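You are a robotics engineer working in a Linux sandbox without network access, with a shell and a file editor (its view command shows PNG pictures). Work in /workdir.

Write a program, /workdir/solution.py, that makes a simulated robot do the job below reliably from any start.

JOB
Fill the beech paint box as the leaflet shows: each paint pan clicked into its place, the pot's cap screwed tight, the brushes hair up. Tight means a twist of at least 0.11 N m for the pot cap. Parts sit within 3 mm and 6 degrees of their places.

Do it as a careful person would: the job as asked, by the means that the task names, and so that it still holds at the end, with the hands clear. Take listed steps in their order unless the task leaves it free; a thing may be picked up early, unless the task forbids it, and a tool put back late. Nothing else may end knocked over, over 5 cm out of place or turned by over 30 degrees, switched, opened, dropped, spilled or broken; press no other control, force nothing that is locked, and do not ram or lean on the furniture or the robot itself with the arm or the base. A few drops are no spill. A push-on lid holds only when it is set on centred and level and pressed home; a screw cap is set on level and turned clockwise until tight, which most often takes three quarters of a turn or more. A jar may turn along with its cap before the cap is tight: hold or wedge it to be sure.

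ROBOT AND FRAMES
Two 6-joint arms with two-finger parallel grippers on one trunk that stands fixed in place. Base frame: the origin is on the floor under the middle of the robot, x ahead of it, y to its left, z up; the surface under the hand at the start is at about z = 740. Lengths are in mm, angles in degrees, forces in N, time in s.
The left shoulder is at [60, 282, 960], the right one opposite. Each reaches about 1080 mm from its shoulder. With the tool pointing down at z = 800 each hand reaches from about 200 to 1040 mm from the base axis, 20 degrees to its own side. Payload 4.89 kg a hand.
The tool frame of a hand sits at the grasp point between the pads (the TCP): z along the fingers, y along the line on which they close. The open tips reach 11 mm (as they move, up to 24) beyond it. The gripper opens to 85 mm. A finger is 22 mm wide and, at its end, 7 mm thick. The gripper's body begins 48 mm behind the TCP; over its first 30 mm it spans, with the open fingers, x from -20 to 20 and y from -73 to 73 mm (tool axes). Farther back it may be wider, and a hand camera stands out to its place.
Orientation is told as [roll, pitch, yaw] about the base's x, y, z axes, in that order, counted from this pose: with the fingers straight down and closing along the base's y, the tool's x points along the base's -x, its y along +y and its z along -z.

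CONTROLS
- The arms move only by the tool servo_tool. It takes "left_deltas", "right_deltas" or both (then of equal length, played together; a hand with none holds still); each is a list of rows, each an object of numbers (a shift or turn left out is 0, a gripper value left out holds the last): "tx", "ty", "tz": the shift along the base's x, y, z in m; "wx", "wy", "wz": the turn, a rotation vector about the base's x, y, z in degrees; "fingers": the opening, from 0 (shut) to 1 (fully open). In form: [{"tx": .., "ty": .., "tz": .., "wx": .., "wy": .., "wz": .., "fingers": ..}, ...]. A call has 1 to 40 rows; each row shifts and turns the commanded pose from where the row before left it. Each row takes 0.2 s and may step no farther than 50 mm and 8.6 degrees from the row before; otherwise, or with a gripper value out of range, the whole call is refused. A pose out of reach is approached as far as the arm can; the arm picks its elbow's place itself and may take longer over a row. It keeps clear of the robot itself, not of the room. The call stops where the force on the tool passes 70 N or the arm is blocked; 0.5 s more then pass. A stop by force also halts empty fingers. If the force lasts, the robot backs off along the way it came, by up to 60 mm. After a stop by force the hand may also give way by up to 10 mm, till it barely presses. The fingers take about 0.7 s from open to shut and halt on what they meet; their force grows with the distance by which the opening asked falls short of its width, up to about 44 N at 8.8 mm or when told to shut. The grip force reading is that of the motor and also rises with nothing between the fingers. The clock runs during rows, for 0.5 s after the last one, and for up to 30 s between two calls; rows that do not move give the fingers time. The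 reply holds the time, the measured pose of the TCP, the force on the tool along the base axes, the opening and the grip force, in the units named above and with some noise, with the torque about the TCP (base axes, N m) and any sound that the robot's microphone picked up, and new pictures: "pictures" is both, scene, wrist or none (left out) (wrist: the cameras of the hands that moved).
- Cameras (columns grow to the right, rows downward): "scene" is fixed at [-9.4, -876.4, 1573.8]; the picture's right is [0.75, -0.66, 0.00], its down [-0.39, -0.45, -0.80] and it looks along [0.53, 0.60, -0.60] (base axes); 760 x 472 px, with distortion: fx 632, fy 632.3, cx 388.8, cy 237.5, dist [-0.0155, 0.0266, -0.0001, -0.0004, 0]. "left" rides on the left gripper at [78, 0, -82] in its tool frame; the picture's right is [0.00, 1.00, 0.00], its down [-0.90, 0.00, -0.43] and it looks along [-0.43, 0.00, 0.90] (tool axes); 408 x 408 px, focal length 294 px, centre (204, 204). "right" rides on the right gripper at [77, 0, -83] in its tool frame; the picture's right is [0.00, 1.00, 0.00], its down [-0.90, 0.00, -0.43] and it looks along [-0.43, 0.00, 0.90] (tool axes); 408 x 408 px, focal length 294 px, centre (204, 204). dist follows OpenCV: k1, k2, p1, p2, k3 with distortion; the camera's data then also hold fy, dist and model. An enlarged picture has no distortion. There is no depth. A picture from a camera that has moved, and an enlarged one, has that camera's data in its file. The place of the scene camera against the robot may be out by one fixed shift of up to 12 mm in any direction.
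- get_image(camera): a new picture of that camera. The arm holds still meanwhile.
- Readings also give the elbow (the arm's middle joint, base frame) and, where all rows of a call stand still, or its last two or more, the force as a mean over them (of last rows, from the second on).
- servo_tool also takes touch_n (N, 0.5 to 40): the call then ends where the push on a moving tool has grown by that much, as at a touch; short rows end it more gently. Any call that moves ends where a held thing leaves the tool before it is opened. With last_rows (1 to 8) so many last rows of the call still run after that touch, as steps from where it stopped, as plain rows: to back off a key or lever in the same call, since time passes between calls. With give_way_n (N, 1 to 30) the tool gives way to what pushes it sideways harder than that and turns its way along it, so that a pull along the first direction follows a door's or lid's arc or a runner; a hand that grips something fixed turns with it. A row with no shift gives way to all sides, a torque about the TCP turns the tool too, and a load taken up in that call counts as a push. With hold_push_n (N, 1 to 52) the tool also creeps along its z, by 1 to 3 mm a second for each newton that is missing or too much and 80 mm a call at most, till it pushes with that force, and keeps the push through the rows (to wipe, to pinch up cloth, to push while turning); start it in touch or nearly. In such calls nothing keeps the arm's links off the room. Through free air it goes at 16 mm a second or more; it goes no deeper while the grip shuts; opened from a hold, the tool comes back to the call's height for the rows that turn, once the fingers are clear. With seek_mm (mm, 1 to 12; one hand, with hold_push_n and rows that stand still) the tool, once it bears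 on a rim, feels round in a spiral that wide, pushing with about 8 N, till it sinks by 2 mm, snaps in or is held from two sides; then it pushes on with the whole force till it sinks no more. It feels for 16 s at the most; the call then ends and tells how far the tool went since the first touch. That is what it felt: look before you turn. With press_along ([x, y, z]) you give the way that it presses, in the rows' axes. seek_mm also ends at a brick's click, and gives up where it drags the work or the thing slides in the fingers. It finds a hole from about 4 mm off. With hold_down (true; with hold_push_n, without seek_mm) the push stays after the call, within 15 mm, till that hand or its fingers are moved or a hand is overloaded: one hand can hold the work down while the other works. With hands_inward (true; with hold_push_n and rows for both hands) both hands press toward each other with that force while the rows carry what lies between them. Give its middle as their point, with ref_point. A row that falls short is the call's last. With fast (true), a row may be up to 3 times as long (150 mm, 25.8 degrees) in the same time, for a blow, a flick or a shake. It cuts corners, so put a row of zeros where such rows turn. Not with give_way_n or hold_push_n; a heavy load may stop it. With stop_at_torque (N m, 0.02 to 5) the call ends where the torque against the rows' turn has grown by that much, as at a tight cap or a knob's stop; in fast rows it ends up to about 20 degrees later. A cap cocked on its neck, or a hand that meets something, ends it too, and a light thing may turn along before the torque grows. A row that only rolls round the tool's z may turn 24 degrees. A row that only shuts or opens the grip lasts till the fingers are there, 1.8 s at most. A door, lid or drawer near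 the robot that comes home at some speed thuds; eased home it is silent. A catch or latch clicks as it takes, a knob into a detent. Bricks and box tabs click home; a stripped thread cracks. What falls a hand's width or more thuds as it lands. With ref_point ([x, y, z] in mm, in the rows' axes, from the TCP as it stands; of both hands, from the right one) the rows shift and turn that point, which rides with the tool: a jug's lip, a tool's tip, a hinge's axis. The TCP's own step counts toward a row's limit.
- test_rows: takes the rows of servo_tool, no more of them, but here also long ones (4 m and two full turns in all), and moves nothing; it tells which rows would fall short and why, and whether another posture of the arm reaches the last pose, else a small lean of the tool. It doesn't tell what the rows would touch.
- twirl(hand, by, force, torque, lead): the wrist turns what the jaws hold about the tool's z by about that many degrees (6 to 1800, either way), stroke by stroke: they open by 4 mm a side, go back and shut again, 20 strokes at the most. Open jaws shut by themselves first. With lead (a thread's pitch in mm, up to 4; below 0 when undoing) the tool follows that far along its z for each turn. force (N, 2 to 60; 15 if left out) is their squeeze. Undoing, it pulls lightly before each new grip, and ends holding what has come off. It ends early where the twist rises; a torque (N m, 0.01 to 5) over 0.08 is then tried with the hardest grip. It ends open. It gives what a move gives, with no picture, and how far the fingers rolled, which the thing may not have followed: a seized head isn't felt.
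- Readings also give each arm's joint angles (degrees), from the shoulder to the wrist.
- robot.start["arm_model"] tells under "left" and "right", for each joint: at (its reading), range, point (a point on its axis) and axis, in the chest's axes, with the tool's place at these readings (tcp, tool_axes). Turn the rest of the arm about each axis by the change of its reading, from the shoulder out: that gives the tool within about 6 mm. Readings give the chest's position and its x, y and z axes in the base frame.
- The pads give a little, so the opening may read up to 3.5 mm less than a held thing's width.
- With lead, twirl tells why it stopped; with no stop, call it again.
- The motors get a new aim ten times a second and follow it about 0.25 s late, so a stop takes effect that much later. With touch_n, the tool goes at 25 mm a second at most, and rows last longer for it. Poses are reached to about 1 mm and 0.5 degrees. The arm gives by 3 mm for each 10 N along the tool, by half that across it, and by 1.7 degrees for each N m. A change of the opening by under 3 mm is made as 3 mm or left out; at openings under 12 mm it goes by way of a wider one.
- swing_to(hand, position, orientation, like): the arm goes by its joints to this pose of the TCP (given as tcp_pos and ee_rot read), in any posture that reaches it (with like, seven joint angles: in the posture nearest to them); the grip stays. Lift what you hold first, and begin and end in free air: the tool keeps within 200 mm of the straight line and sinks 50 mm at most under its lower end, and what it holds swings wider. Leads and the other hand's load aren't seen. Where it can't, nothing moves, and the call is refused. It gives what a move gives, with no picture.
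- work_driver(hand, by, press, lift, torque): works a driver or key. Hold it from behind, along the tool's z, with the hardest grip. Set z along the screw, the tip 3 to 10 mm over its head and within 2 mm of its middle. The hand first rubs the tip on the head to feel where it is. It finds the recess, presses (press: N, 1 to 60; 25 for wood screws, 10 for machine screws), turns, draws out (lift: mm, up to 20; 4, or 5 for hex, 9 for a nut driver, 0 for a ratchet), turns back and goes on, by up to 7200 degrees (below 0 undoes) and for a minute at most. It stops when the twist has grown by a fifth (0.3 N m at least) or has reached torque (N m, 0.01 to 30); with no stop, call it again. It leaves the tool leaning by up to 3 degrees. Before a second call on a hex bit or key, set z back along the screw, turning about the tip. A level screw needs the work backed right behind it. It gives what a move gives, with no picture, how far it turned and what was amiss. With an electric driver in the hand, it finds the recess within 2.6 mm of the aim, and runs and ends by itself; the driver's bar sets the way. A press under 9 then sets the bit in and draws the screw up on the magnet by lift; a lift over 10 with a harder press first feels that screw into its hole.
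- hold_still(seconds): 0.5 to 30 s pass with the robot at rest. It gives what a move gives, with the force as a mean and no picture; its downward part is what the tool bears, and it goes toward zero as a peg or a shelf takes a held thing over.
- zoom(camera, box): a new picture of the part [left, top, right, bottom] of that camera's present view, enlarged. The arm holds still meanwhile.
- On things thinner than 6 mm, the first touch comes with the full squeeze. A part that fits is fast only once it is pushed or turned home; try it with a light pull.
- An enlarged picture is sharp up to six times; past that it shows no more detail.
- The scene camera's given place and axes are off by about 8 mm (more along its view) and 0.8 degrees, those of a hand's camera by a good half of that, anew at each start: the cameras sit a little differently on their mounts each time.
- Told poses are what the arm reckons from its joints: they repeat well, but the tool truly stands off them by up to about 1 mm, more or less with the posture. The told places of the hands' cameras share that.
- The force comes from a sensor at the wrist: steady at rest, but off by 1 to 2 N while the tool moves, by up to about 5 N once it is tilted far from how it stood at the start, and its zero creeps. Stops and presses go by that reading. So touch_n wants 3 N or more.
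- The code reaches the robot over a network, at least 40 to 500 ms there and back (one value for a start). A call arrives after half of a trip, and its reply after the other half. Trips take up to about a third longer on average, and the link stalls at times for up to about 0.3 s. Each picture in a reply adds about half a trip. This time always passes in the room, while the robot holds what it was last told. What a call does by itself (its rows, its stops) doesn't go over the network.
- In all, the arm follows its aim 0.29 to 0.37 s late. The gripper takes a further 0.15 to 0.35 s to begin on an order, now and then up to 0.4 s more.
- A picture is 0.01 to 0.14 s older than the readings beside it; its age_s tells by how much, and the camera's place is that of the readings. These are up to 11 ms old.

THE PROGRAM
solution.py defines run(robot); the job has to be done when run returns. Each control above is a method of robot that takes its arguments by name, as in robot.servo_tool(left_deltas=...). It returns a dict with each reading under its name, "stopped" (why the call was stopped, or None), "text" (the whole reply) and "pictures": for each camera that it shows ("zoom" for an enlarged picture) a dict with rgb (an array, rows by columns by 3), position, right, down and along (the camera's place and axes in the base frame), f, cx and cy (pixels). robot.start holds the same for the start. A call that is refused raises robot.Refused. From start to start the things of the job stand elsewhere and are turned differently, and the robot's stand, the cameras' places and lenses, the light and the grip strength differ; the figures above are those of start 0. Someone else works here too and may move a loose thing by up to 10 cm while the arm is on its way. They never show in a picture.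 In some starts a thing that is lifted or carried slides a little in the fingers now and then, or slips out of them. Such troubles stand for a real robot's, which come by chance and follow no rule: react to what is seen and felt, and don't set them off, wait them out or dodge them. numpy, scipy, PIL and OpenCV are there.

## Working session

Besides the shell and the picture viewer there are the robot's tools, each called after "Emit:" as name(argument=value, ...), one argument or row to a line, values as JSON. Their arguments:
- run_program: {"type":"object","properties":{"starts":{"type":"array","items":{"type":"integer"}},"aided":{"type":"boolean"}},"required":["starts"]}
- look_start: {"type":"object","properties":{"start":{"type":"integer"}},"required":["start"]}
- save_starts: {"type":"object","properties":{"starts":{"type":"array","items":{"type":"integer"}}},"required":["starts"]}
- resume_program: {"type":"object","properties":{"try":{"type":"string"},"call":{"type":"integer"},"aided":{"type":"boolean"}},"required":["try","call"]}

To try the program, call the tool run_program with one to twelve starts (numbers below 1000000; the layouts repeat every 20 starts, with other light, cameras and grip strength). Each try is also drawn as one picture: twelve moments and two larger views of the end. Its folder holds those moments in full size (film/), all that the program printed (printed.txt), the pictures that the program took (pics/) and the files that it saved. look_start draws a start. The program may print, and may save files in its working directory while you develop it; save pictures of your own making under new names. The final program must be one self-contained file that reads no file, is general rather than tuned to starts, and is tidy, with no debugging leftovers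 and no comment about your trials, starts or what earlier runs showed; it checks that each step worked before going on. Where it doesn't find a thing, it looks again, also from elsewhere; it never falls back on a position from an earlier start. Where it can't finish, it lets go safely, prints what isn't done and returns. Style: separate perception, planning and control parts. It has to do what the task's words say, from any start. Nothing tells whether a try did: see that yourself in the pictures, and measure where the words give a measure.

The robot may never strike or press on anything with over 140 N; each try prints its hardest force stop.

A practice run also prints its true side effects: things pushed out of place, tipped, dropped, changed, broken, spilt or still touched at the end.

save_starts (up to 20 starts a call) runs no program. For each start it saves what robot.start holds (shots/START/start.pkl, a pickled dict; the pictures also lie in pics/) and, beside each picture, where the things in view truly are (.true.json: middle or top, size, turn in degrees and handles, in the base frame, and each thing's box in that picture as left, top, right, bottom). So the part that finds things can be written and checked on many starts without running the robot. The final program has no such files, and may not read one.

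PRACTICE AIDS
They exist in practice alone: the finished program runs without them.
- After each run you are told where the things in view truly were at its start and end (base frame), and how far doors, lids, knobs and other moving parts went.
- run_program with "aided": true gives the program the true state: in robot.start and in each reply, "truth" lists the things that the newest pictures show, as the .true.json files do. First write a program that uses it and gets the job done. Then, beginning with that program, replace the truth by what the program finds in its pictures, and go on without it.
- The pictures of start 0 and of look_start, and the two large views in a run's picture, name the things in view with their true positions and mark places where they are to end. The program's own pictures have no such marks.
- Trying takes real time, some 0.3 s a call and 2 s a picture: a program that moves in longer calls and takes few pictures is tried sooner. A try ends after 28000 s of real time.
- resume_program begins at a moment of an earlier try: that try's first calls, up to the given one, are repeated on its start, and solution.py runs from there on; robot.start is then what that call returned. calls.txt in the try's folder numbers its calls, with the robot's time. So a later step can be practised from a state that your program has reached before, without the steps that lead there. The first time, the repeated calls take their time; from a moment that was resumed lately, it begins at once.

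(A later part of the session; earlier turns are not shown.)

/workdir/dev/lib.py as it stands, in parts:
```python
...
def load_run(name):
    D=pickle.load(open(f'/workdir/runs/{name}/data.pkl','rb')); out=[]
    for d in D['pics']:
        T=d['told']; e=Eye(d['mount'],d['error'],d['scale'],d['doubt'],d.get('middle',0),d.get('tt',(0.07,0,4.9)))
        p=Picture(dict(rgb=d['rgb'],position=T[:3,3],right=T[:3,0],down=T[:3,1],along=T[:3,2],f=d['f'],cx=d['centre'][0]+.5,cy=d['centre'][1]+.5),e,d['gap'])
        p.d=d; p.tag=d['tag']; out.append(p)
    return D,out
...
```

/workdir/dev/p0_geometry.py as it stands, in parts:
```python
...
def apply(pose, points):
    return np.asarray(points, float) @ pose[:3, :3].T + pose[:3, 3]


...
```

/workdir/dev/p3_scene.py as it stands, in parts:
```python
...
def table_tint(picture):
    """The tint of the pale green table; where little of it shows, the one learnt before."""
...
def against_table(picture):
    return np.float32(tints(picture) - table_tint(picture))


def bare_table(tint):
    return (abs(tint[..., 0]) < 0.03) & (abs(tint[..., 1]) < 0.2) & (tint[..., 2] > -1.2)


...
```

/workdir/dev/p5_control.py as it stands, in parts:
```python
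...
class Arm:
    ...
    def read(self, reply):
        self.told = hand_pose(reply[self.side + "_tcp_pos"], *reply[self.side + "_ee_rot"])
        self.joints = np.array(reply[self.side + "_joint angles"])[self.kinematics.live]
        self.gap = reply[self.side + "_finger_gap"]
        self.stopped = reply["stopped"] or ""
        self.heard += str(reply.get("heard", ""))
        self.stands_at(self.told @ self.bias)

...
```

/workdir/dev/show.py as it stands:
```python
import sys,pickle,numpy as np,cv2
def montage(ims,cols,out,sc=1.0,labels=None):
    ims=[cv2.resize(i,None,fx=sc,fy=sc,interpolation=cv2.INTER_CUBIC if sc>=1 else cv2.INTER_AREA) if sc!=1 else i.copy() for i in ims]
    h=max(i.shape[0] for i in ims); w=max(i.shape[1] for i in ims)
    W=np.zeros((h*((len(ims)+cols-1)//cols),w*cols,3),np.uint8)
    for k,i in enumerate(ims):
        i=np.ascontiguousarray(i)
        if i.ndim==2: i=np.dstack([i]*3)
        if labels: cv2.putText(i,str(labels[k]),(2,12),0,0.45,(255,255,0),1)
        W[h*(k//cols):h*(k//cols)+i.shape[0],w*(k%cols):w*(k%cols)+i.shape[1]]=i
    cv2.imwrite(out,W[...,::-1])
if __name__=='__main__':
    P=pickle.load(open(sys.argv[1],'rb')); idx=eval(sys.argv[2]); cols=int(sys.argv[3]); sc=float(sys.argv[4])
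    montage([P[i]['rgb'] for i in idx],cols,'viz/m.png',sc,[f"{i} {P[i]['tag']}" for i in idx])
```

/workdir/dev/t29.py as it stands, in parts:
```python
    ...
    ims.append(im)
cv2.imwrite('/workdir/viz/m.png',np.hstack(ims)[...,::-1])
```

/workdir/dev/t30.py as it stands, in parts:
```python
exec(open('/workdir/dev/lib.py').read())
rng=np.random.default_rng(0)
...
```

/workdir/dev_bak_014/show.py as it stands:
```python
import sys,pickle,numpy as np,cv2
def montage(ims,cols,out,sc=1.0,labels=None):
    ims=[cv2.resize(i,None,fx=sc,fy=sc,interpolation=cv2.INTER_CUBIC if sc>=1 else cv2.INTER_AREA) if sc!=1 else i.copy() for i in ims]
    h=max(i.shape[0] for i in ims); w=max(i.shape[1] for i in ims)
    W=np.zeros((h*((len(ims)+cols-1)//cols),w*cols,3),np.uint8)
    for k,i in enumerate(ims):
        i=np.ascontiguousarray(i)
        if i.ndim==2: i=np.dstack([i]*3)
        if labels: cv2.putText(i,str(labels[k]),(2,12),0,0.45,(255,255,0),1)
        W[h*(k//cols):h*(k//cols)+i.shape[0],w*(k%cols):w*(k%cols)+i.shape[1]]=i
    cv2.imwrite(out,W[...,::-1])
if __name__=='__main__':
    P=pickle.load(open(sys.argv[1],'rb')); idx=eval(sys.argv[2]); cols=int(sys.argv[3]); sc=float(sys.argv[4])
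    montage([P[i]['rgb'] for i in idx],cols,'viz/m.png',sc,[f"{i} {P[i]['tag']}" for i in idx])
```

```bash
cd /workdir && cat > dev/t31.py <<'EOF'
exec(open('/workdir/dev/lib.py').read())
D,P=load_run(sys.argv[1]); idx=eval(sys.argv[2])
ims=[cv2.resize(P[i].rgb.astype(np.uint8),(408,408)) for i in idx]
for i,im in zip(idx,ims): cv2.putText(im,str(i),(5,18),0,.6,(255,0,0),2)
while len(ims)%4: ims.append(0*ims[0])
cv2.imwrite('/workdir/viz/m.png',np.vstack([np.hstack(ims[k:k+4]) for k in range(0,len(ims),4)])[...,::-1])
EOF
python3 dev/t31.py 016_start11 "range(8)"
```

```text
(no output)
```

View /workdir/viz/m.png

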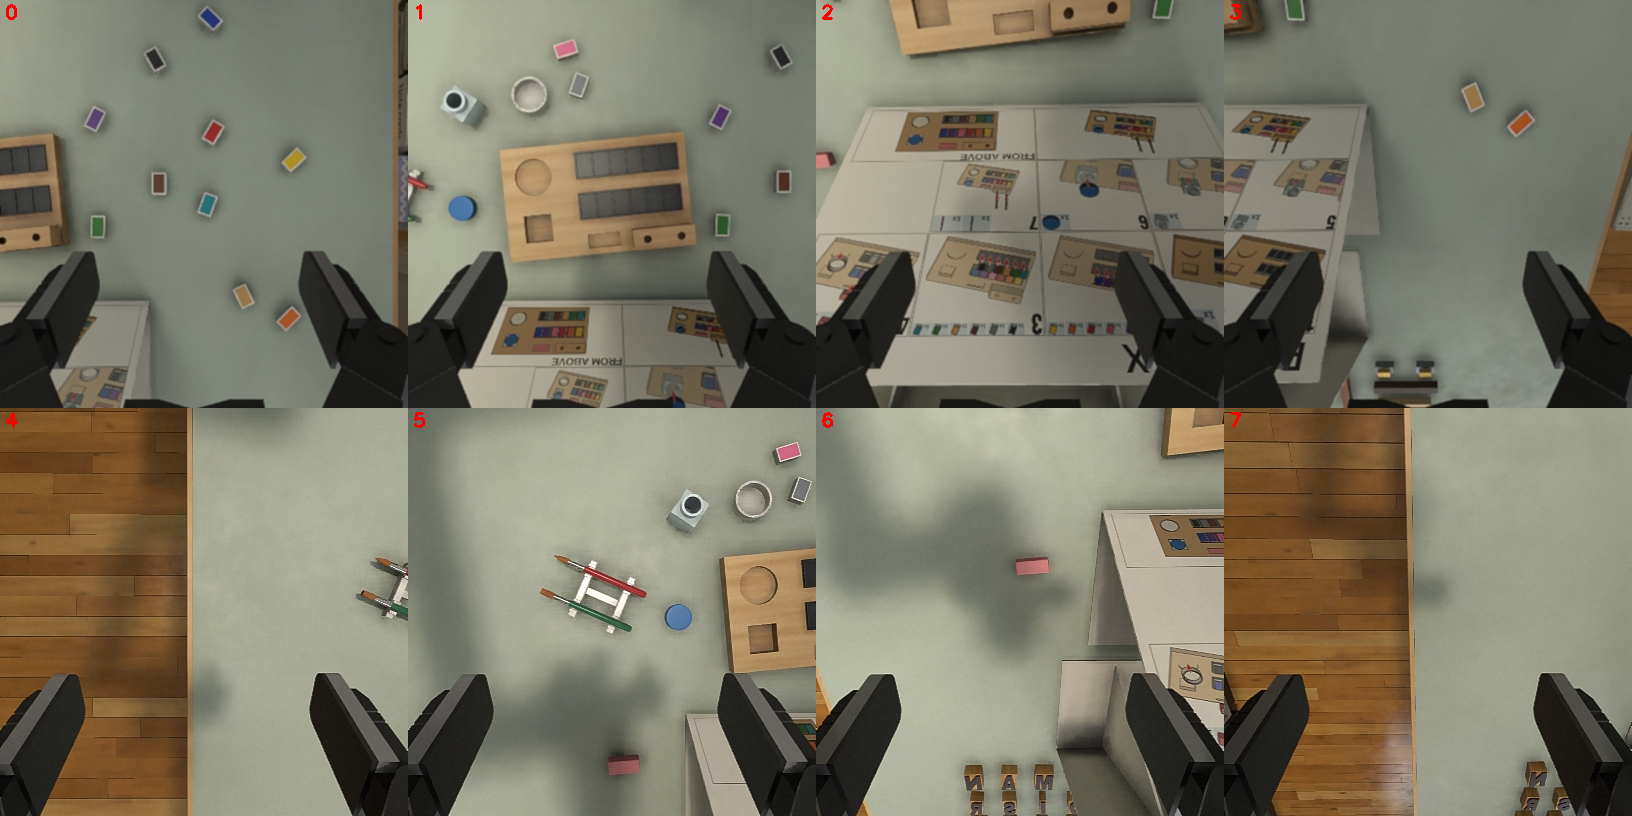

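```bash
cd /workdir && cat > dev/t32.py <<'EOF'
exec(open('/workdir/dev/lib.py').read())
ims=[]
for run in sys.argv[1:]:
    D,P=load_run(run)
    for i in range(8):
        p=P[i]; print(run,i,p.d['side'],table_tint(p))
        m=bare_table(against_table(p)); im=p.rgb.copy(); im[m]=im[m]*.5+[0,0,127]
        ims.append(cv2.resize(im.astype(np.uint8),(300,300)))
cv2.imwrite('/workdir/viz/m.png',np.vstack([np.hstack(ims[k:k+4]) for k in range(0,len(ims),4)])[...,::-1])
EOF
python3 dev/t32.py 016_start11 016_start10
```

```text
016_start11 0 left [0.08 0.05 4.86]
016_start11 1 left [0.08 0.09 4.92]
016_start11 2 left [0.04 0.13 4.82]
016_start11 3 left [0.08 0.05 4.81]
016_start11 4 right [0.07 0.11 5.12]
016_start11 5 right [0.07 0.11 5.03]
016_start11 6 right [0.07 0.11 5.07]
016_start11 7 right [0.07 0.11 5.06]
016_start10 0 left [0.09 0.04 4.8 ]
016_start10 1 left [0.09 0.04 4.81]
016_start10 2 left [0.05 0.08 4.86]
016_start10 3 left [0.09 0.04 4.84]
016_start10 4 right [0.08 0.09 5.15]
016_start10 5 right [0.08 0.09 4.99]
016_start10 6 right [0.08 0.1  4.93]
016_start10 7 right [0.08 0.1  5.13]
```

View /workdir/viz/m.png

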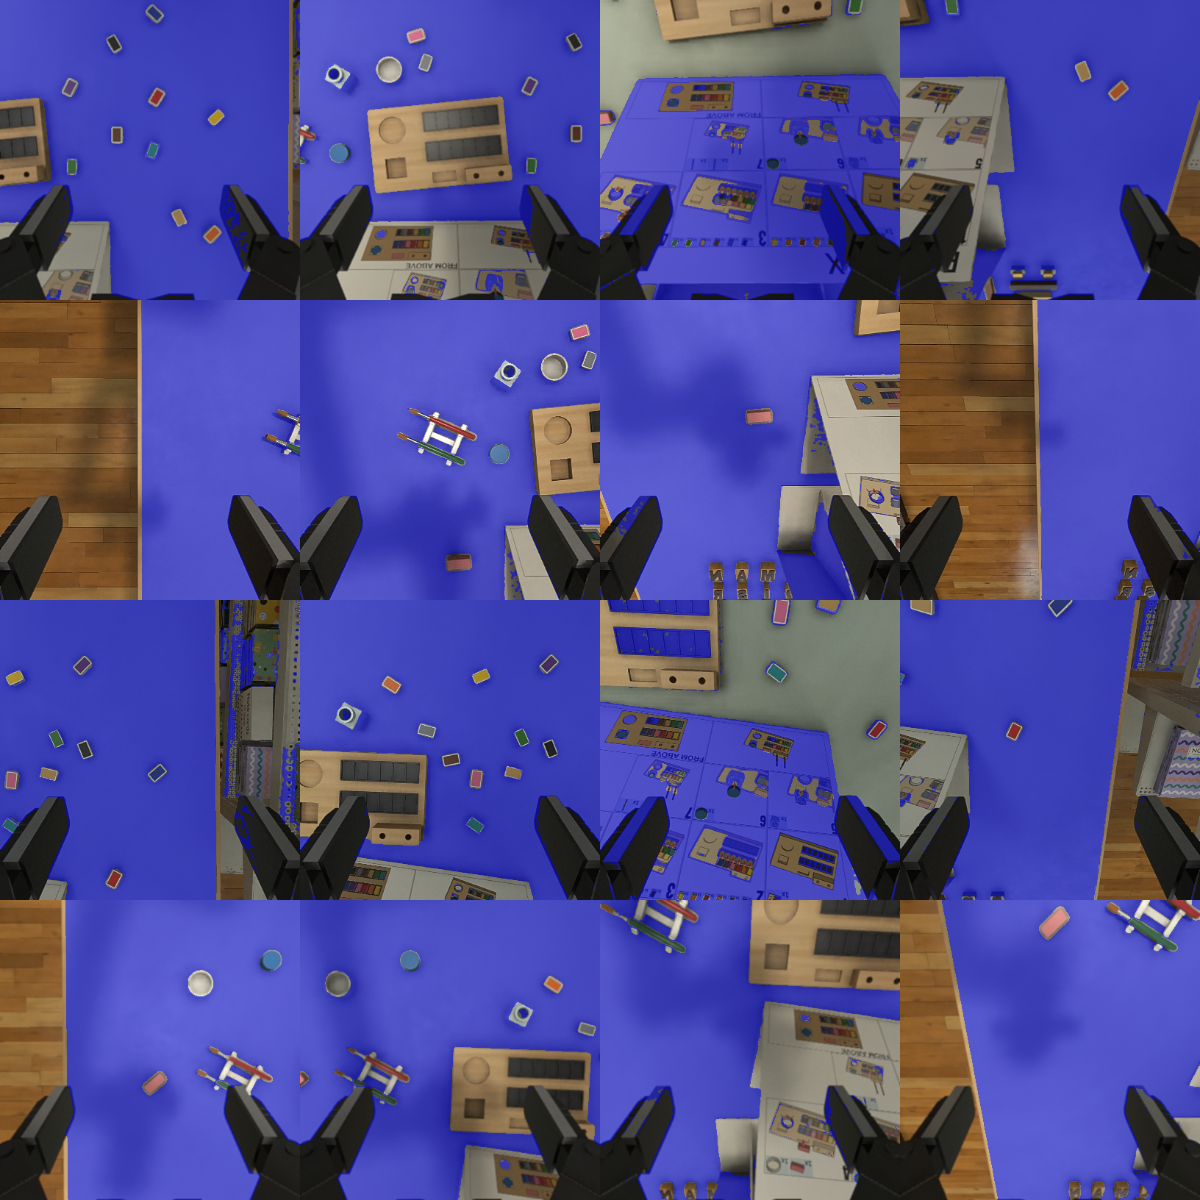

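```bash
cd /workdir && awk '/checkpoint .* brown/{f=1} f' runs/016_start14/log.txt | grep -v "judge\|colour" | cut -c1-170 | head -16; echo; awk '/checkpoint .* green brush/{f=1} f' runs/016_start13/log.txt | grep -v "judge\|colour" | cut -c1-170 | grep -v "at_home.*pan" | head -40; echo;  awk '/checkpoint .* green brush/{f=1} f' runs/016_start14/log.txt | grep -v "judge\|colour" | cut -c1-170 | grep  "brush\|seated\|touch\|miss" | grep -v stock | head -24; python3 dev/t31.py 016_start14 "range(166,174)"
```

```text
[574s p161] checkpoint 355 brown pan
[574s p161] plan brown pan left True [   3.93    0.     29.83   -0.   -171.     -0.  ] 30 [671.67  47.9  767.05]
[577s p162] lying brown pan 0.81 [-0.07 -0.24  0.5   0.01 -0.09 -0.04]
[584s p162] gripped [839.3, 108.5, 772.2] [-0.3, 8.9, 42.5] F [1.4, 0.5, 1.6] M [-0.01, 0.12, 0.02] gap 29.9 38.9 |  
[584s p163] grip 0.73 214 [-0.69 -0.   -0.   -0.   -0.    0.  ] [ -0.21   0.31  30.8    0.   171.2    0.  ]
[588s p163] slip [802.2, 95.2, 852.5] [0.0, 8.5, 52.4] F [1.0, 0.0, -0.2] M [0.04, 0.15, 0.01] gap 0.0 21.4 | stopped in row 5 (left hand): the held thing left the tool; 
[588s p163] TROUBLE brown pan it slipped out of the fingers
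[590s p166] view_box 0.98 [-0.5   0.15 -0.64 -0.16  0.17  0.11]
[590s p166] find brown pan [799.71  92.12 758.02] 105
[600s p169] locate brown pan evidence 107 [870.93 100.68 746.3 ] up [-0.  0. -1.]
[621s p172] locate brown pan evidence 154 [871.03 100.82 746.2 ] up [ 0.  0. -1.]
[621s p172] TROUBLE brown pan no hand can get at it
[628s p175] view_box 0.97 [-0.07 -0.16  0.7  -0.05  0.13 -0.06]
[628s p175] find brown pan [871.03 100.82 758.02] 105
[639s p178] locate brown pan evidence 113 [871.03 100.82 746.31] up [ 0.  0. -1.]
[658s p181] locate brown pan evidence 143 [870.82 100.91 746.2 ] up [ 0.01  0.01 -1.  ]

[708s p219] checkpoint 490 green brush
[708s p219] plan green brush right True [  17.2     0.     60.76   -0.   -117.     -0.  ] 9 [718.37   1.63 829.38]
[712s p220] lying green brush 0.65 [ 0.23 -0.72  0.16 -0.07 -0.11  0.  ]
[719s p220] gripped [746.1, -312.2, 773.0] [0.0, -26.9, 92.2] F [-0.1, -0.8, 0.1] M [0.1, -0.06, -0.02] gap 8.4 35.7 |  
[719s p221] grip 0.42 175 [ 0.   -0.   -0.63  0.   -0.01  0.  ] [-47.08  -0.11  42.84   0.   116.75  -0.  ]
[726s p222] load 0.4 0.06 [ 0.   -0.   -0.06  0.   -0.    0.  ]
[726s p223] box 0.91 699 [ 1.07  0.73 -1.23  0.09  0.07  0.12]
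[728s p224] load 0.36 0.1 [-0.  -0.  -0.1  0.   0.   0. ]
[728s p225] box 0.95 786 [-0.09 -0.28 -0.34  0.02  0.01 -0.05]
[728s p225] miss [ 0.12  0.41 26.36 -0.06 -0.18 -0.  ]
[732s p225] touch at 0.5 [0.22 0.56] [728.9, -13.1, 826.3] [0.2, 63.2, -57.7] F [-0.4, -0.1, 4.1] M [-0.24, -0.14, 0.0] gap 8.4 36.0 | stopped in row 12 (right hand): the
[735s p226] seated 0.81 174 [-1.64  0.61  0.02  0.89  0.07 -0.02] [1.61 0.02 0.89]
[735s p226] checkpoint 507 inspect
[743s p229] view_box 0.95 [-0.39  0.49  0.7   0.04 -0.16  0.05]
[750s p232] view_box 0.93 [-0.17  0.6   0.42  0.04  0.    0.05]
[754s p235] view_box 0.93 [-0.01  0.63  0.75 -0.25 -0.12 -0.01]
[754s p235] at_home eraser 196 [ 0.51 -0.04  1.29]
[754s p235] at_home dish 913 [0.48 0.21 0.32]
[754s p235] at_home pot 24 [ 0.38 -0.73  0.86]
[754s p235] at_home cap 446 [ 0.63 -0.12  0.8 ]
[754s p235] at_home red brush 212 [0.2  0.27 0.28]
[754s p235] at_home green brush 307 [3.59 0.37 3.81]
[754s p235] checkpoint 519 green brush
[754s p235] find green brush [719.6    0.9  828.22] 20
[768s p238] locate green brush evidence 68 [716.72   3.18 827.51] up [0.07 0.02 1.  ]
[768s p238] plan green brush right True [   1.99  -11.28   74.47 -101.26 -120.68  -24.31] 9 [719.6    0.9  828.22]
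[774s p239] lying green brush 0.37 [-0.83  0.51  0.07  0.32  0.05  3.71]
[774s p239] TROUBLE green brush it is not where it was
[778s p242] view_box 0.95 [-0.01 -0.08  0.7   0.03  0.03  0.04]
[778s p242] find green brush [719.48   0.92 828.22] 20
[786s p245] locate green brush evidence 55 [716.42   3.49 828.07] up [ 0.08 -0.    1.  ]
[786s p245] plan green brush right True [   8.77   -7.36   74.47  -52.72 -144.84  -12.66] 9 [719.48   0.92 828.22]
[793s p246] lying green brush 0.18 [-4.88 -3.82  0.37 -0.22  0.02 -2.74]
[793s p246] TROUBLE green brush it is not where it was
[796s p249] view_box 0.96 [-0.09 -0.07  0.45  0.13  0.1   0.01]
[796s p249] find green brush [719.37   1.01 828.22] 20
[805s p252] locate green brush evidence 61 [716.5   -1.37 827.72] up [0.01 0.08 1.  ]
[805s p252] plan green brush right True [  -5.72   -9.9    74.44 -141.25  -81.55  -33.91] 9 [719.37   1.01 828.22]
[812s p253] lying green brush 0.18 [-6.77  2.11  0.53  0.18  0.    2.35]
[812s p253] TROUBLE green brush it is not where it was

[1368s p358] checkpoint 764 green brush
[1368s p358] plan green brush right True [  17.2     0.     60.76   -0.   -117.     -0.  ] 9 [776.92  69.76 827.79]
[1373s p359] lying green brush 0.63 [0.02 0.11 0.32 0.16 0.   0.  ]
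[1390s p364] miss [ 0.56  0.33 26.1  -0.06  0.42  0.  ]
[1395s p364] touch at -0.2 [-0.04  0.37] [782.2, 52.6, 824.4] [0.1, 63.5, -72.6] F [0.4, 3.6, 1.1] M [-0.36, 0.04, 0.25] gap 8.3 38.7 | stopped in row 12 (right hand): th
[1398s p365] seated 0.79 179 [-0.62  0.64  0.02  0.85  0.15  0.  ] [0.55 0.01 0.86]
[1418s p374] at_home red brush 142 [0.37 0.42 0.92]
[1418s p374] at_home green brush 379 [3.21 0.31 3.56]
[1668s p428] locate green brush evidence 71 [775.28  72.49 827.2 ] up [0.06 0.03 1.  ]
[1915s p480] locate green brush evidence 52 [775.16  72.37 827.3 ] up [ 0.07 -0.    1.  ]
[1964s p486] checkpoint 994 green brush
[1964s p486] plan green brush left True [   5.72   -9.9    74.44  -77.78 -134.72  -18.67] 9 [777.91  69.79 828.12]
[1976s p487] lying green brush 0.37 [-0.17  0.11  0.01  0.01  0.09  0.11]
[1976s p487] TROUBLE green brush it is not where it was
[1979s p490] find green brush [777.71  70.13 828.12] 20
[1990s p493] locate green brush evidence 45 [775.35  72.47 828.76] up [0.08 0.   1.  ]
[1990s p493] plan green brush left True [   8.77   -7.36   74.47  -52.72 -144.84  -12.66] 9 [777.71  70.13 828.12]
[1999s p494] lying green brush 0.39 [ 0.21  0.82  0.01  0.27 -0.05  2.43]
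[1999s p494] TROUBLE green brush it is not where it was
[2002s p497] find green brush [777.61  70.06 828.12] 20
[2014s p500] locate green brush evidence 47 [775.19  72.46 828.84] up [ 0.07 -0.01  1.  ]
[2014s p500] plan green brush left True [  -1.99  -11.28   74.47 -122.61 -102.88  -29.44] 9 [777.61  70.06 828.12]
[2022s p501] lying green brush 0.31 [ 1.55  3.84 -0.1   0.1  -0.01  1.4 ]
[2022s p501] TROUBLE green brush it is not where it was
```

View /workdir/viz/m.png

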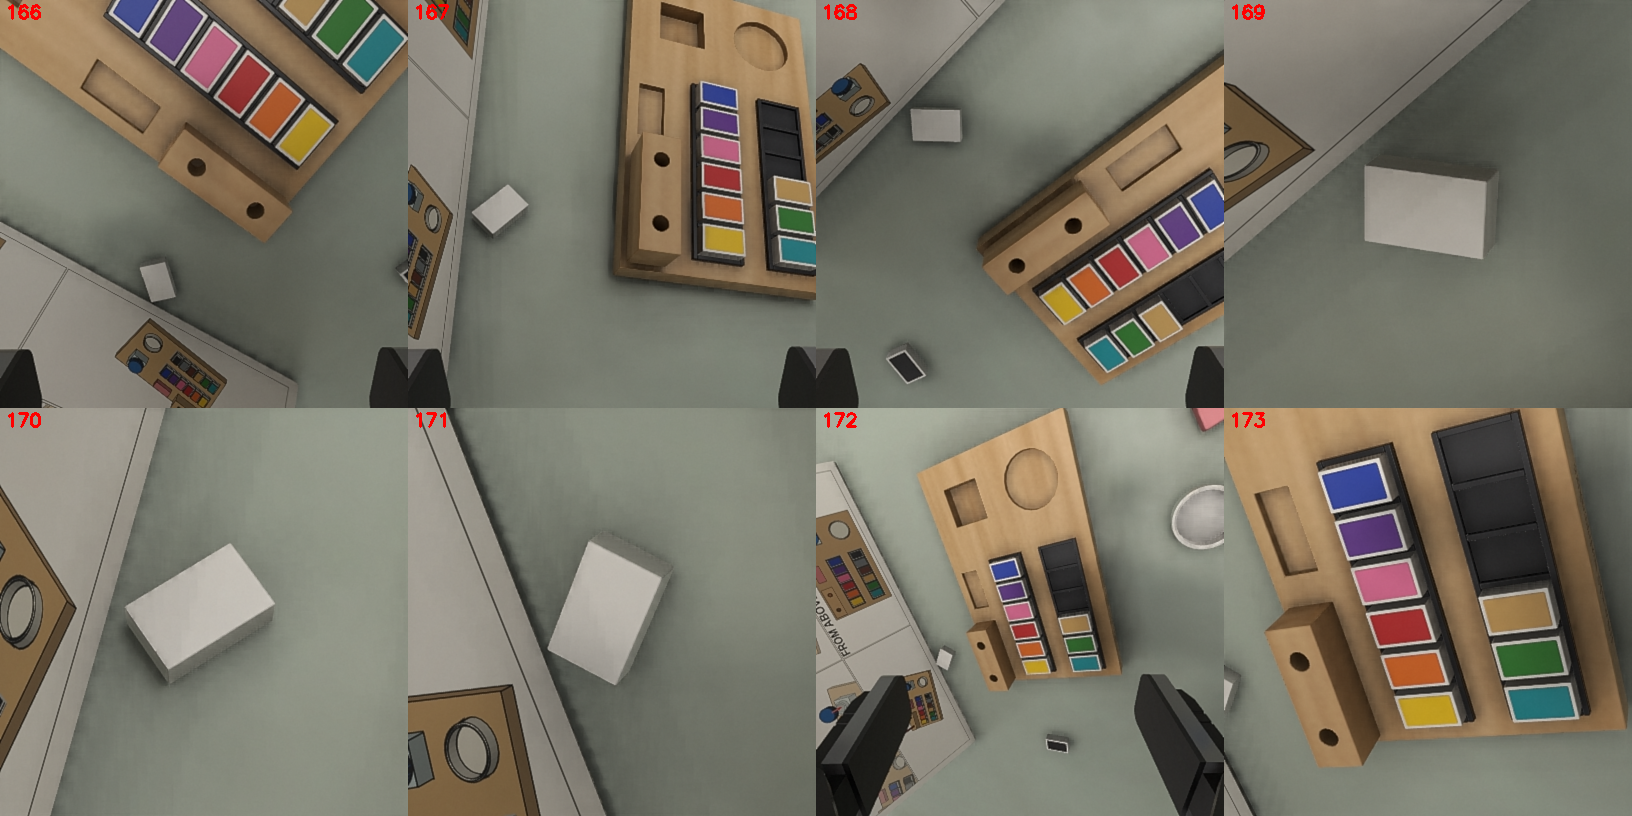

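```bash
cd /workdir && cat > dev/t33.py <<'EOF'
exec(open('/workdir/dev/lib.py').read())
for run in sys.argv[1:]:
    D,P=load_run(run); last={}
    print(run)
    for i,p in enumerate(P):
        T={x['name']:x for x in p.d['truth'] or []}
        for n,hx in (('red paintbrush',-103.16),('green paintbrush',-60.16)):
            x=T.get(n); b=T.get('beech paint box')
            if x and b and x['tilt']<30:
                s=(x['tilt'],x['foot_top_z'][0],tuple(x['centre']))
                if last.get(n)!=s:
                    last[n]=s; h=apply(p.d['box'],(hx,59.64,0)); print('  ',i,p.tag,p.d['thing'],n,'tilt',x['tilt'],'foot',x['foot_top_z'][0],'off',np.array(x['centre'][:2])-h[:2])
EOF
python3 dev/t33.py 016_start10 016_start12 016_start13 016_start14 016_start15 015_start0 2>&1 | grep -v "foot 78\|foot 79\|foot 8" | head -60
```

```text
016_start10
   254 red brush None red paintbrush tilt 0 foot 764.0 off [-0.57  0.16]
   262 green brush None red paintbrush tilt 0 foot 764.0 off [ 1.09 -0.15]
   262 green brush None green paintbrush tilt 0 foot 764.0 off [ 1.03 -0.2 ]
016_start12
   216 red brush None red paintbrush tilt 0 foot 764.0 off [0.13 0.7 ]
   223 green brush None green paintbrush tilt 0 foot 764.0 off [-0.56 -0.13]
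016_start13
   218 red brush None red paintbrush tilt 0 foot 764.0 off [ 1.3 -0.7]
   225 green brush None green paintbrush tilt 4 foot 764.0 off [-1.97  2.22]
   245 green brush None green paintbrush tilt 4 foot 764.0 off [1.52 3.08]
   246 green brush None green paintbrush tilt 4 foot 764.0 off [-2.48 -2.92]
   252 green brush None green paintbrush tilt 1 foot 764.0 off [-0.37  0.99]
   253 green brush None green paintbrush tilt 3 foot 764.0 off [-2.37 -2.01]
016_start14
016_start15
   235 red brush None red paintbrush tilt 0 foot 764.0 off [-1.03 -0.22]
   242 green brush None green paintbrush tilt 0 foot 764.0 off [-0.7 -0.2]
015_start0
   243 red brush None red paintbrush tilt 0 foot 764.0 off [-0.43  0.14]
   251 green brush None green paintbrush tilt 0 foot 764.0 off [-0.21 -0.79]
```

```bash
cd /workdir && for s in 10 12 13 14 15; do echo == $s; awk '/checkpoint .* eraser/{f=1} f' runs/016_start$s/log.txt | grep "touch at\|firmer\|sought\|stroke 14\|at_home.*brush" | cut -c1-150 | head -14; done
```

```text
== 10
[593s p220] touch at 0.9 [ 0.55 -0.26] [746.9, -19.7, 786.1] [0.2, -0.3, -92.4] F [-0.6, 0.6, 1.3] M [-0.06, -0.07, 0.02] gap 16.3 40.9 | stopped in r
[615s p227] touch at 0.3 [-0.21  0.22] [648.6, -102.5, 782.7] [0.1, 0.1, -22.9] F [-0.4, 0.3, 0.6] M [-0.04, -0.09, 0.02] gap 46.9 41.3 | stopped in r
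[635s p234] touch at 0.5 [0.08 0.26] [719.0, -105.6, 784.1] [0.1, 0.4, -2.8] F [0.1, 0.4, 0.8] M [-0.05, -0.01, -0.01] gap 36.0 40.6 | stopped in row 
[661s p245] touch at 9.5 [0.7  0.53] [718.5, -105.7, 820.9] [0.5, -0.6, 47.1] F [0.2, 1.5, 0.5] M [-0.19, 0.02, 0.02] gap 34.3 40.9 | stopped in row 3
[663s p245] firmer 5.8 [718.6, -105.9, 817.2] [0.4, -0.6, 47.1] F [-0.3, 0.4, 1.3] M [-0.17, -0.12, 0.0] gap 34.3 40.8 | stopped in row 5 (right hand)
[724s p245] stroke 14 j6 14 h -0.5 [718.7, -104.0, 811.0] [0.0, -0.5, 1.5] F [-0.3, -1.3, 1.4] M [0.0, -0.14, -0.01] gap 34.0 40.9 | stopped in row 6 
[748s p254] touch at 0.7 [-0.63 -0.14] [741.9, 93.8, 825.1] [0.7, 62.8, 128.5] F [0.4, -1.6, 0.8] M [-0.07, -0.03, 0.25] gap 8.5 40.8 | stopped in row
[777s p262] touch at 0.7 [-0.58  0.57] [744.2, 21.1, 823.6] [-0.3, 63.3, -112.8] F [2.3, 1.7, 4.0] M [-0.59, 0.05, 0.11] gap 8.5 40.7 | stopped in row
[797s p272] at_home red brush 138 [0.56 0.28 0.58]
[797s p272] at_home green brush 279 [0.43 0.56 0.19]
== 12
[559s p184] touch at -0.2 [0.21 0.13] [445.4, 67.3, 786.2] [-0.2, 0.3, 173.2] F [0.2, -0.4, 1.0] M [0.06, 0.02, 0.02] gap 16.4 34.5 | stopped in row 5
[583s p191] touch at -0.3 [-0.47 -0.15] [520.6, -36.2, 782.9] [-0.1, 0.0, 153.4] F [0.5, -0.7, 1.1] M [0.09, 0.09, 0.02] gap 46.8 34.6 | stopped in ro
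[606s p198] touch at 0.9 [0.41 0.03] [529.6, 33.9, 784.3] [0.2, 0.1, 173.1] F [0.1, -0.4, 0.7] M [0.08, -0.03, 0.01] gap 35.9 34.4 | stopped in row 8 
[634s p209] touch at 9.9 [-0.44  0.93] [528.7, 34.6, 821.1] [0.1, 0.0, 163.5] F [-0.4, -0.1, 1.7] M [0.03, -0.04, 0.02] gap 33.9 34.8 | stopped in row
[636s p209] firmer 9.9 [528.9, 34.6, 821.1] [0.1, 0.0, 163.5] F [-0.1, -0.2, 2.2] M [0.03, 0.0, 0.0] gap 33.9 34.2 | stopped in row 3 (right hand): th
[653s p209] sought 6.0 [530.9, 31.9, 817.2] [0.3, -0.6, 162.6] F [2.6, 3.4, 6.3] M [0.11, -0.12, 0.03] gap 33.9 34.0 |  
[717s p209] stroke 14 j6 -84 h -0.1 [529.9, 33.3, 811.6] [0.7, -1.0, 116.2] F [-0.3, -0.1, 2.0] M [0.08, -0.01, 0.05] gap 33.9 34.8 | stopped in row 6
[745s p216] touch at 0.1 [-0.15 -0.21] [353.3, 96.0, 824.1] [0.4, 62.6, 74.2] F [0.3, -1.0, 0.9] M [0.04, 0.14, 0.0] gap 8.6 35.0 | stopped in row 11 
[771s p223] touch at 0.3 [ 0.26 -0.24] [390.1, 91.8, 823.3] [0.7, 62.7, 93.7] F [0.8, -1.2, 0.5] M [0.08, 0.1, 0.05] gap 8.6 34.8 | stopped in row 11 
[784s p230] at_home red brush 231 [0.42 0.21 0.55]
[784s p230] at_home green brush 290 [0.76 0.61 0.28]
== 13
[530s p178] touch at -0.2 [-0.04 -0.34] [730.9, -55.5, 785.6] [-0.4, 0.1, 101.6] F [0.0, -0.2, 0.4] M [0.01, -0.04, 0.01] gap 16.5 35.8 | stopped in r
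[558s p189] touch at 0.4 [0.29 0.23] [656.0, -159.0, 783.9] [0.0, 0.4, 61.9] F [0.1, 0.1, 0.5] M [-0.02, -0.03, 0.0] gap 47.7 35.9 | stopped in row 5 
[585s p200] touch at 0.5 [0.08 0.07] [724.0, -144.3, 786.2] [0.2, 0.0, 12.1] F [0.1, 0.6, 0.1] M [-0.06, -0.05, 0.02] gap 36.0 36.0 | stopped in row 8
[614s p211] touch at 8.9 [ 0.63 -0.18] [724.0, -143.9, 821.6] [-0.1, -0.2, 11.7] F [-0.2, 0.4, 0.8] M [-0.04, -0.06, -0.01] gap 34.5 35.3 | stopped in
[616s p211] firmer 5.5 [724.1, -143.8, 818.2] [-0.1, -0.3, 11.7] F [-0.3, 0.1, 0.8] M [0.05, -0.06, -0.02] gap 34.5 35.3 | stopped in row 5 (right han
[679s p211] stroke 14 j6 46 h -0.6 [725.6, -143.8, 811.9] [-0.2, -0.2, -33.6] F [-0.7, -0.4, 0.5] M [0.01, -0.06, -0.02] gap 33.9 35.8 | stopped in ro
[705s p218] touch at -0.2 [-0.93 -0.03] [696.2, 48.3, 826.5] [-0.5, 62.8, 161.1] F [2.0, -2.1, -2.2] M [0.1, -0.3, 0.18] gap 8.4 36.1 | stopped in row
[732s p225] touch at 0.5 [0.22 0.56] [728.9, -13.1, 826.3] [0.2, 63.2, -57.7] F [-0.4, -0.1, 4.1] M [-0.24, -0.14, 0.0] gap 8.4 36.0 | stopped in row 
[754s p235] at_home red brush 212 [0.2  0.27 0.28]
[754s p235] at_home green brush 307 [3.59 0.37 3.81]
== 14
[1125s p316] touch at -0.1 [-0.62 -0.43] [774.2, 13.9, 786.1] [0.2, -0.2, -92.2] F [0.3, 0.6, 0.7] M [-0.07, 0.03, 0.0] gap 16.6 39.1 | stopped in row
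[1152s p325] touch at -0.2 [ 0.18 -0.02] [676.7, -68.7, 782.9] [0.1, 0.1, -92.5] F [0.7, 0.4, 0.9] M [-0.04, 0.1, 0.01] gap 47.2 38.2 | stopped in row
[1189s p336] touch at 12.0 [-0.46  0.52] [745.5, -71.1, 796.3] [0.2, -0.5, -2.5] F [0.5, -0.1, -0.1] M [0.03, 0.02, 0.02] gap 36.0 38.8 | stopped in r
[1190s p336] firmer 12.0 [745.7, -71.0, 796.3] [0.2, -0.5, -2.5] F [-0.4, 0.2, 1.2] M [-0.02, 0.03, 0.03] gap 36.0 38.7 | stopped in row 4 (right hand
[1195s p336] sought 0.3 [746.3, -72.3, 784.6] [-0.2, -0.3, -2.5] F [-0.3, 0.2, 0.0] M [-0.01, -0.02, 0.02] gap 36.0 38.6 | stopped in row 3 (right han
[1252s p350] touch at 9.8 [-0.18  0.11] [746.6, -73.0, 820.0] [0.0, 0.1, 37.4] F [0.1, -0.7, 0.7] M [0.09, 0.05, 0.02] gap 33.8 38.1 | stopped in row 
[1254s p350] firmer 9.3 [746.8, -72.7, 819.5] [0.0, 0.1, 37.4] F [0.4, -0.4, -0.2] M [0.05, 0.06, 0.01] gap 33.8 37.9 | stopped in row 4 (right hand):
[1272s p350] sought 6.1 [746.2, -72.9, 816.4] [-0.2, -0.3, 36.6] F [3.5, -1.3, 6.5] M [0.1, -0.1, 0.03] gap 33.8 38.3 |  
[1337s p350] stroke 14 j6 24 h 0.0 [746.5, -74.0, 811.0] [-0.2, -0.2, -7.4] F [0.3, 0.7, 0.4] M [-0.04, 0.05, 0.03] gap 33.8 38.2 | stopped in row 7 (
[1365s p357] touch at 0.3 [ 0.03 -0.4 ] [765.1, 121.5, 825.0] [0.3, 63.0, 147.7] F [-4.3, -0.4, 4.5] M [0.32, 0.12, 0.42] gap 8.3 38.3 | stopped in ro
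[1395s p364] touch at -0.2 [-0.04  0.37] [782.2, 52.6, 824.4] [0.1, 63.5, -72.6] F [0.4, 3.6, 1.1] M [-0.36, 0.04, 0.25] gap 8.3 38.7 | stopped in row
[1418s p374] at_home red brush 142 [0.37 0.42 0.92]
[1418s p374] at_home green brush 379 [3.21 0.31 3.56]
== 15
[625s p203] touch at 0.2 [ 0.06 -0.05] [796.1, -67.3, 785.1] [0.2, 0.3, 90.2] F [-0.4, -0.2, 1.0] M [0.01, -0.02, 0.01] gap 16.4 39.9 | stopped in row
[647s p210] touch at 0.4 [ 0.35 -0.21] [702.6, -154.3, 783.1] [-0.1, -0.3, 39.8] F [0.1, 0.2, 0.5] M [-0.02, -0.01, 0.01] gap 47.2 39.5 | stopped in r
[672s p221] touch at 0.7 [-0.53  0.43] [772.0, -154.1, 784.8] [0.1, -0.3, -0.3] F [-0.1, 0.3, 1.5] M [-0.03, 0.0, 0.04] gap 36.0 39.9 | stopped in row
[694s p228] touch at 5.4 [0.09 0.12] [772.4, -154.3, 817.0] [0.1, -0.3, -20.5] F [0.0, -0.4, 1.2] M [0.06, -0.01, -0.01] gap 34.4 39.8 | stopped in ro
[765s p228] stroke 14 j6 82 h -0.6 [772.2, -153.9, 811.5] [0.1, -0.8, -71.0] F [1.1, 0.8, 1.0] M [0.01, -0.05, 0.01] gap 34.4 39.6 | stopped in row 12
[793s p235] touch at -0.6 [-0.5  -0.05] [788.5, 40.4, 823.9] [-0.2, 62.9, 149.4] F [3.2, 2.2, 2.6] M [-0.04, 0.19, -0.39] gap 8.5 39.8 | stopped in ro
[820s p242] touch at -0.0 [-0.04 -0.42] [806.8, -28.1, 824.7] [-0.8, 62.8, -72.8] F [-2.6, -0.1, 0.3] M [0.12, -0.19, -0.49] gap 8.5 40.1 | stopped in
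[840s p252] at_home red brush 181 [0.29 0.35 0.17]
[840s p252] at_home green brush 288 [0.6  0.32 0.33]
```

```bash
cd /workdir; ls; ls dev; wc -l dev/p*.py dev/debug.py; cat dev/build.sh; cat dev/debug.py
```

```text
__pycache__
dev
dev_bak_014
pics
runs
shots
solution.py
start0
viz
base.py
boxfit.pkl
build.sh
cols.pkl
debug.py
ed.py
exp1.py
exp2.py
exp3.py
exp4.py
eye0.pkl
fitbox.py
kin.py
lib.py
mont.py
old1
ortho.py
p0_geometry.py
p1_shapes.py
p2_perception.py
p3_scene.py
p4_planning.py
p5_control.py
p6_job.py
resume.py
show.py
t1.py
t10.py
t11.py
t12.py
t13.py
t14.py
t15.py
t16.py
t17.py
t18.py
t19.py
t2.py
t20.py
t21.py
t22.py
t23.py
t24.py
t25.py
t26.py
t27.py
t28.py
t29.py
t3.py
t30.py
t31.py
t32.py
t33.py
t4.py
t5.py
t6.py
t7.py
t8.py
t9.py
   245 dev/p0_geometry.py
   210 dev/p1_shapes.py
   323 dev/p2_perception.py
   326 dev/p3_scene.py
   491 dev/p4_planning.py
   384 dev/p5_control.py
   361 dev/p6_job.py
    67 dev/debug.py
  2407 total
#!/bin/bash
# build.sh [extra files...]: concatenates the parts (and extras) into solution.py
cd /workdir; cat dev/p[0-9]_*.py "$@" > solution.py; python3 -m py_compile solution.py && wc -l solution.py


# ---- development only ----
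import pickle as _pk, time as _tm, traceback as _tb
np.set_printoptions(precision=2,suppress=True,linewidth=200)
PICS=[]; TAG=['']; TRUTH=[None]
def P6(T): return np.r_[T[:3,3],rotvec(T)]
_look=Arm.look
def _look2(self,point=None,width=None):
    p=_look(self,point,width); p.index=len(PICS); w=WORLD[0]
    PICS.append(dict(rgb=p.rgb.astype(np.uint8),told=p.told,f=p.told_focus,centre=p.centre,gap=p.gap,side=self.side,mount=self.eye.mount,error=self.eye.error,scale=self.eye.scale,doubt=self.eye.doubt,middle=self.eye.middle,tt=self.eye.table_tint,truth=TRUTH[0],tag=TAG[0],tcp=self.pose,point=point,width=width,held=self.held,source=self.source,thing=self.thing and self.thing.name,box=w.box,table=w.table,leaflet=w.leaflet,rests=dict(w.brush_rests),things={t.name:(t.pose,t.done) for t in w.things}))
    return p
Arm.look=_look2
WORLD=[]
_winit=World.__init__
def _winit2(self,*a,**k): _winit(self,*a,**k); WORLD[:]=[self]
World.__init__=_winit2
CLOCK=[0,None,0]
_read=Arm.read
def _read2(self,reply):
    _read(self,reply); CLOCK[0]=reply['clock']; CLOCK[1]=reply; self.reply=reply
Arm.read=_read2
_LOG=open('log.txt','w')
def log(*a):
    print(f'[{CLOCK[0]:.0f}s p{len(PICS)}]',*a,file=_LOG,flush=True)
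def brief(arm,tag=''):
    r=arm.reply; s=arm.side
    log(tag,r[s+'_tcp_pos'],r[s+'_ee_rot'],'F',r[s+'_wrist_force'],'M',r[s+'_moment'],'gap',r[s+'_finger_gap'],r[s+'_grip_force'],'|',(r['stopped'] or '')[:70],r.get('heard',''))
def dump():
    w=WORLD[0]
    _pk.dump(dict(pics=PICS,box=w.box,leaflet=w.leaflet,table=w.table,things={t.name:t.pose for t in w.things}),open('data.pkl','wb'))
_run=run
def run(robot):
    try: MAIN(robot)
    except Exception: _tb.print_exc()
    finally: dump(); print('cpu',_tm.process_time(),'clock',CLOCK[0],'pics',len(PICS))
MAIN=_run
CALLS=[0]; CHECK={}
class _Count:
    def __init__(s,r): s.r=r; s.start=r.start; s.Refused=r.Refused
    def __getattr__(s,n):
        f=getattr(s.r,n)
        def g(**k):
            CALLS[0]+=1; r=f(**k); TRUTH[0]=r.get('truth'); return r
        return g
def checkpoint(job,tag):
    w=job.world
    CHECK[CALLS[0]]=dict(tag=tag,box=w.box,table=w.table,leaflet=w.leaflet,rests=dict(w.brush_rests),things={t.name:(t.pose,t.done,t.fast,t.lost) for t in w.things},
        arms=[dict(mount=a.eye.mount,error=a.eye.error,scale=a.eye.scale,doubt=a.eye.doubt,middle=a.eye.middle,tt=a.eye.table_tint,bias=a.bias,busy=a.busy,table=a.table,kin=dict(a.kinematics.__dict__),wide=dict(rgb=np.zeros((408,408,3),np.uint8),position=a.wide.told[:3,3],right=a.wide.told[:3,0],down=a.wide.told[:3,1],along=a.wide.told[:3,2],f=a.wide.told_focus,cx=204,cy=204)) for a in job.mover.arms])
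    _pk.dump(CHECK,open('check.pkl','wb')); log('checkpoint',CALLS[0],tag)
_fill=Job.fill_in
def _fill2(self,thing): checkpoint(self,thing.name); _fill(self,thing)
Job.fill_in=_fill2
_insp=Scout.inspect
def _insp2(self): TAG[0]='inspect'; checkpoint(self,'inspect'); return _insp(self)
Scout.inspect=_insp2
def restore(robot,c):
    job=Job.__new__(Job); w=job.world=World(things_in_order(),c['table'],c['box'],0.0,c['leaflet'],c['rests']); arms=[]
    for t in w.things: t.pose,t.done,t.fast,t.lost=c['things'][t.name]
    for side,d in zip(('left','right'),c['arms']):
        a=Arm.__new__(Arm); a.robot=robot; a.side=side; a.kinematics=Kinematics.__new__(Kinematics); a.kinematics.__dict__.update(d['kin'])
        a.bias,a.busy,a.table=d['bias'],d['busy'],d['table']; a.thing=a.held=a.source=None; a.heard=''; a.barred=[]
        a.eye=Eye(d['mount'],d['error'],d['scale'],d['doubt'],d['middle'],d['tt']); a.read(robot.start); a.wide=Picture(d['wide'],a.eye,85); arms.append(a)
    job.mover=Mover(w,arms); job.scout=Scout(w,job.mover); job.handler=Handler(w,job.mover); job.scout.survey=lambda:None
    return job
def named(w,n): return [t for t in w.things if t.name.startswith(n)][0]
MAIN=lambda robot:_run(_Count(robot))
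```

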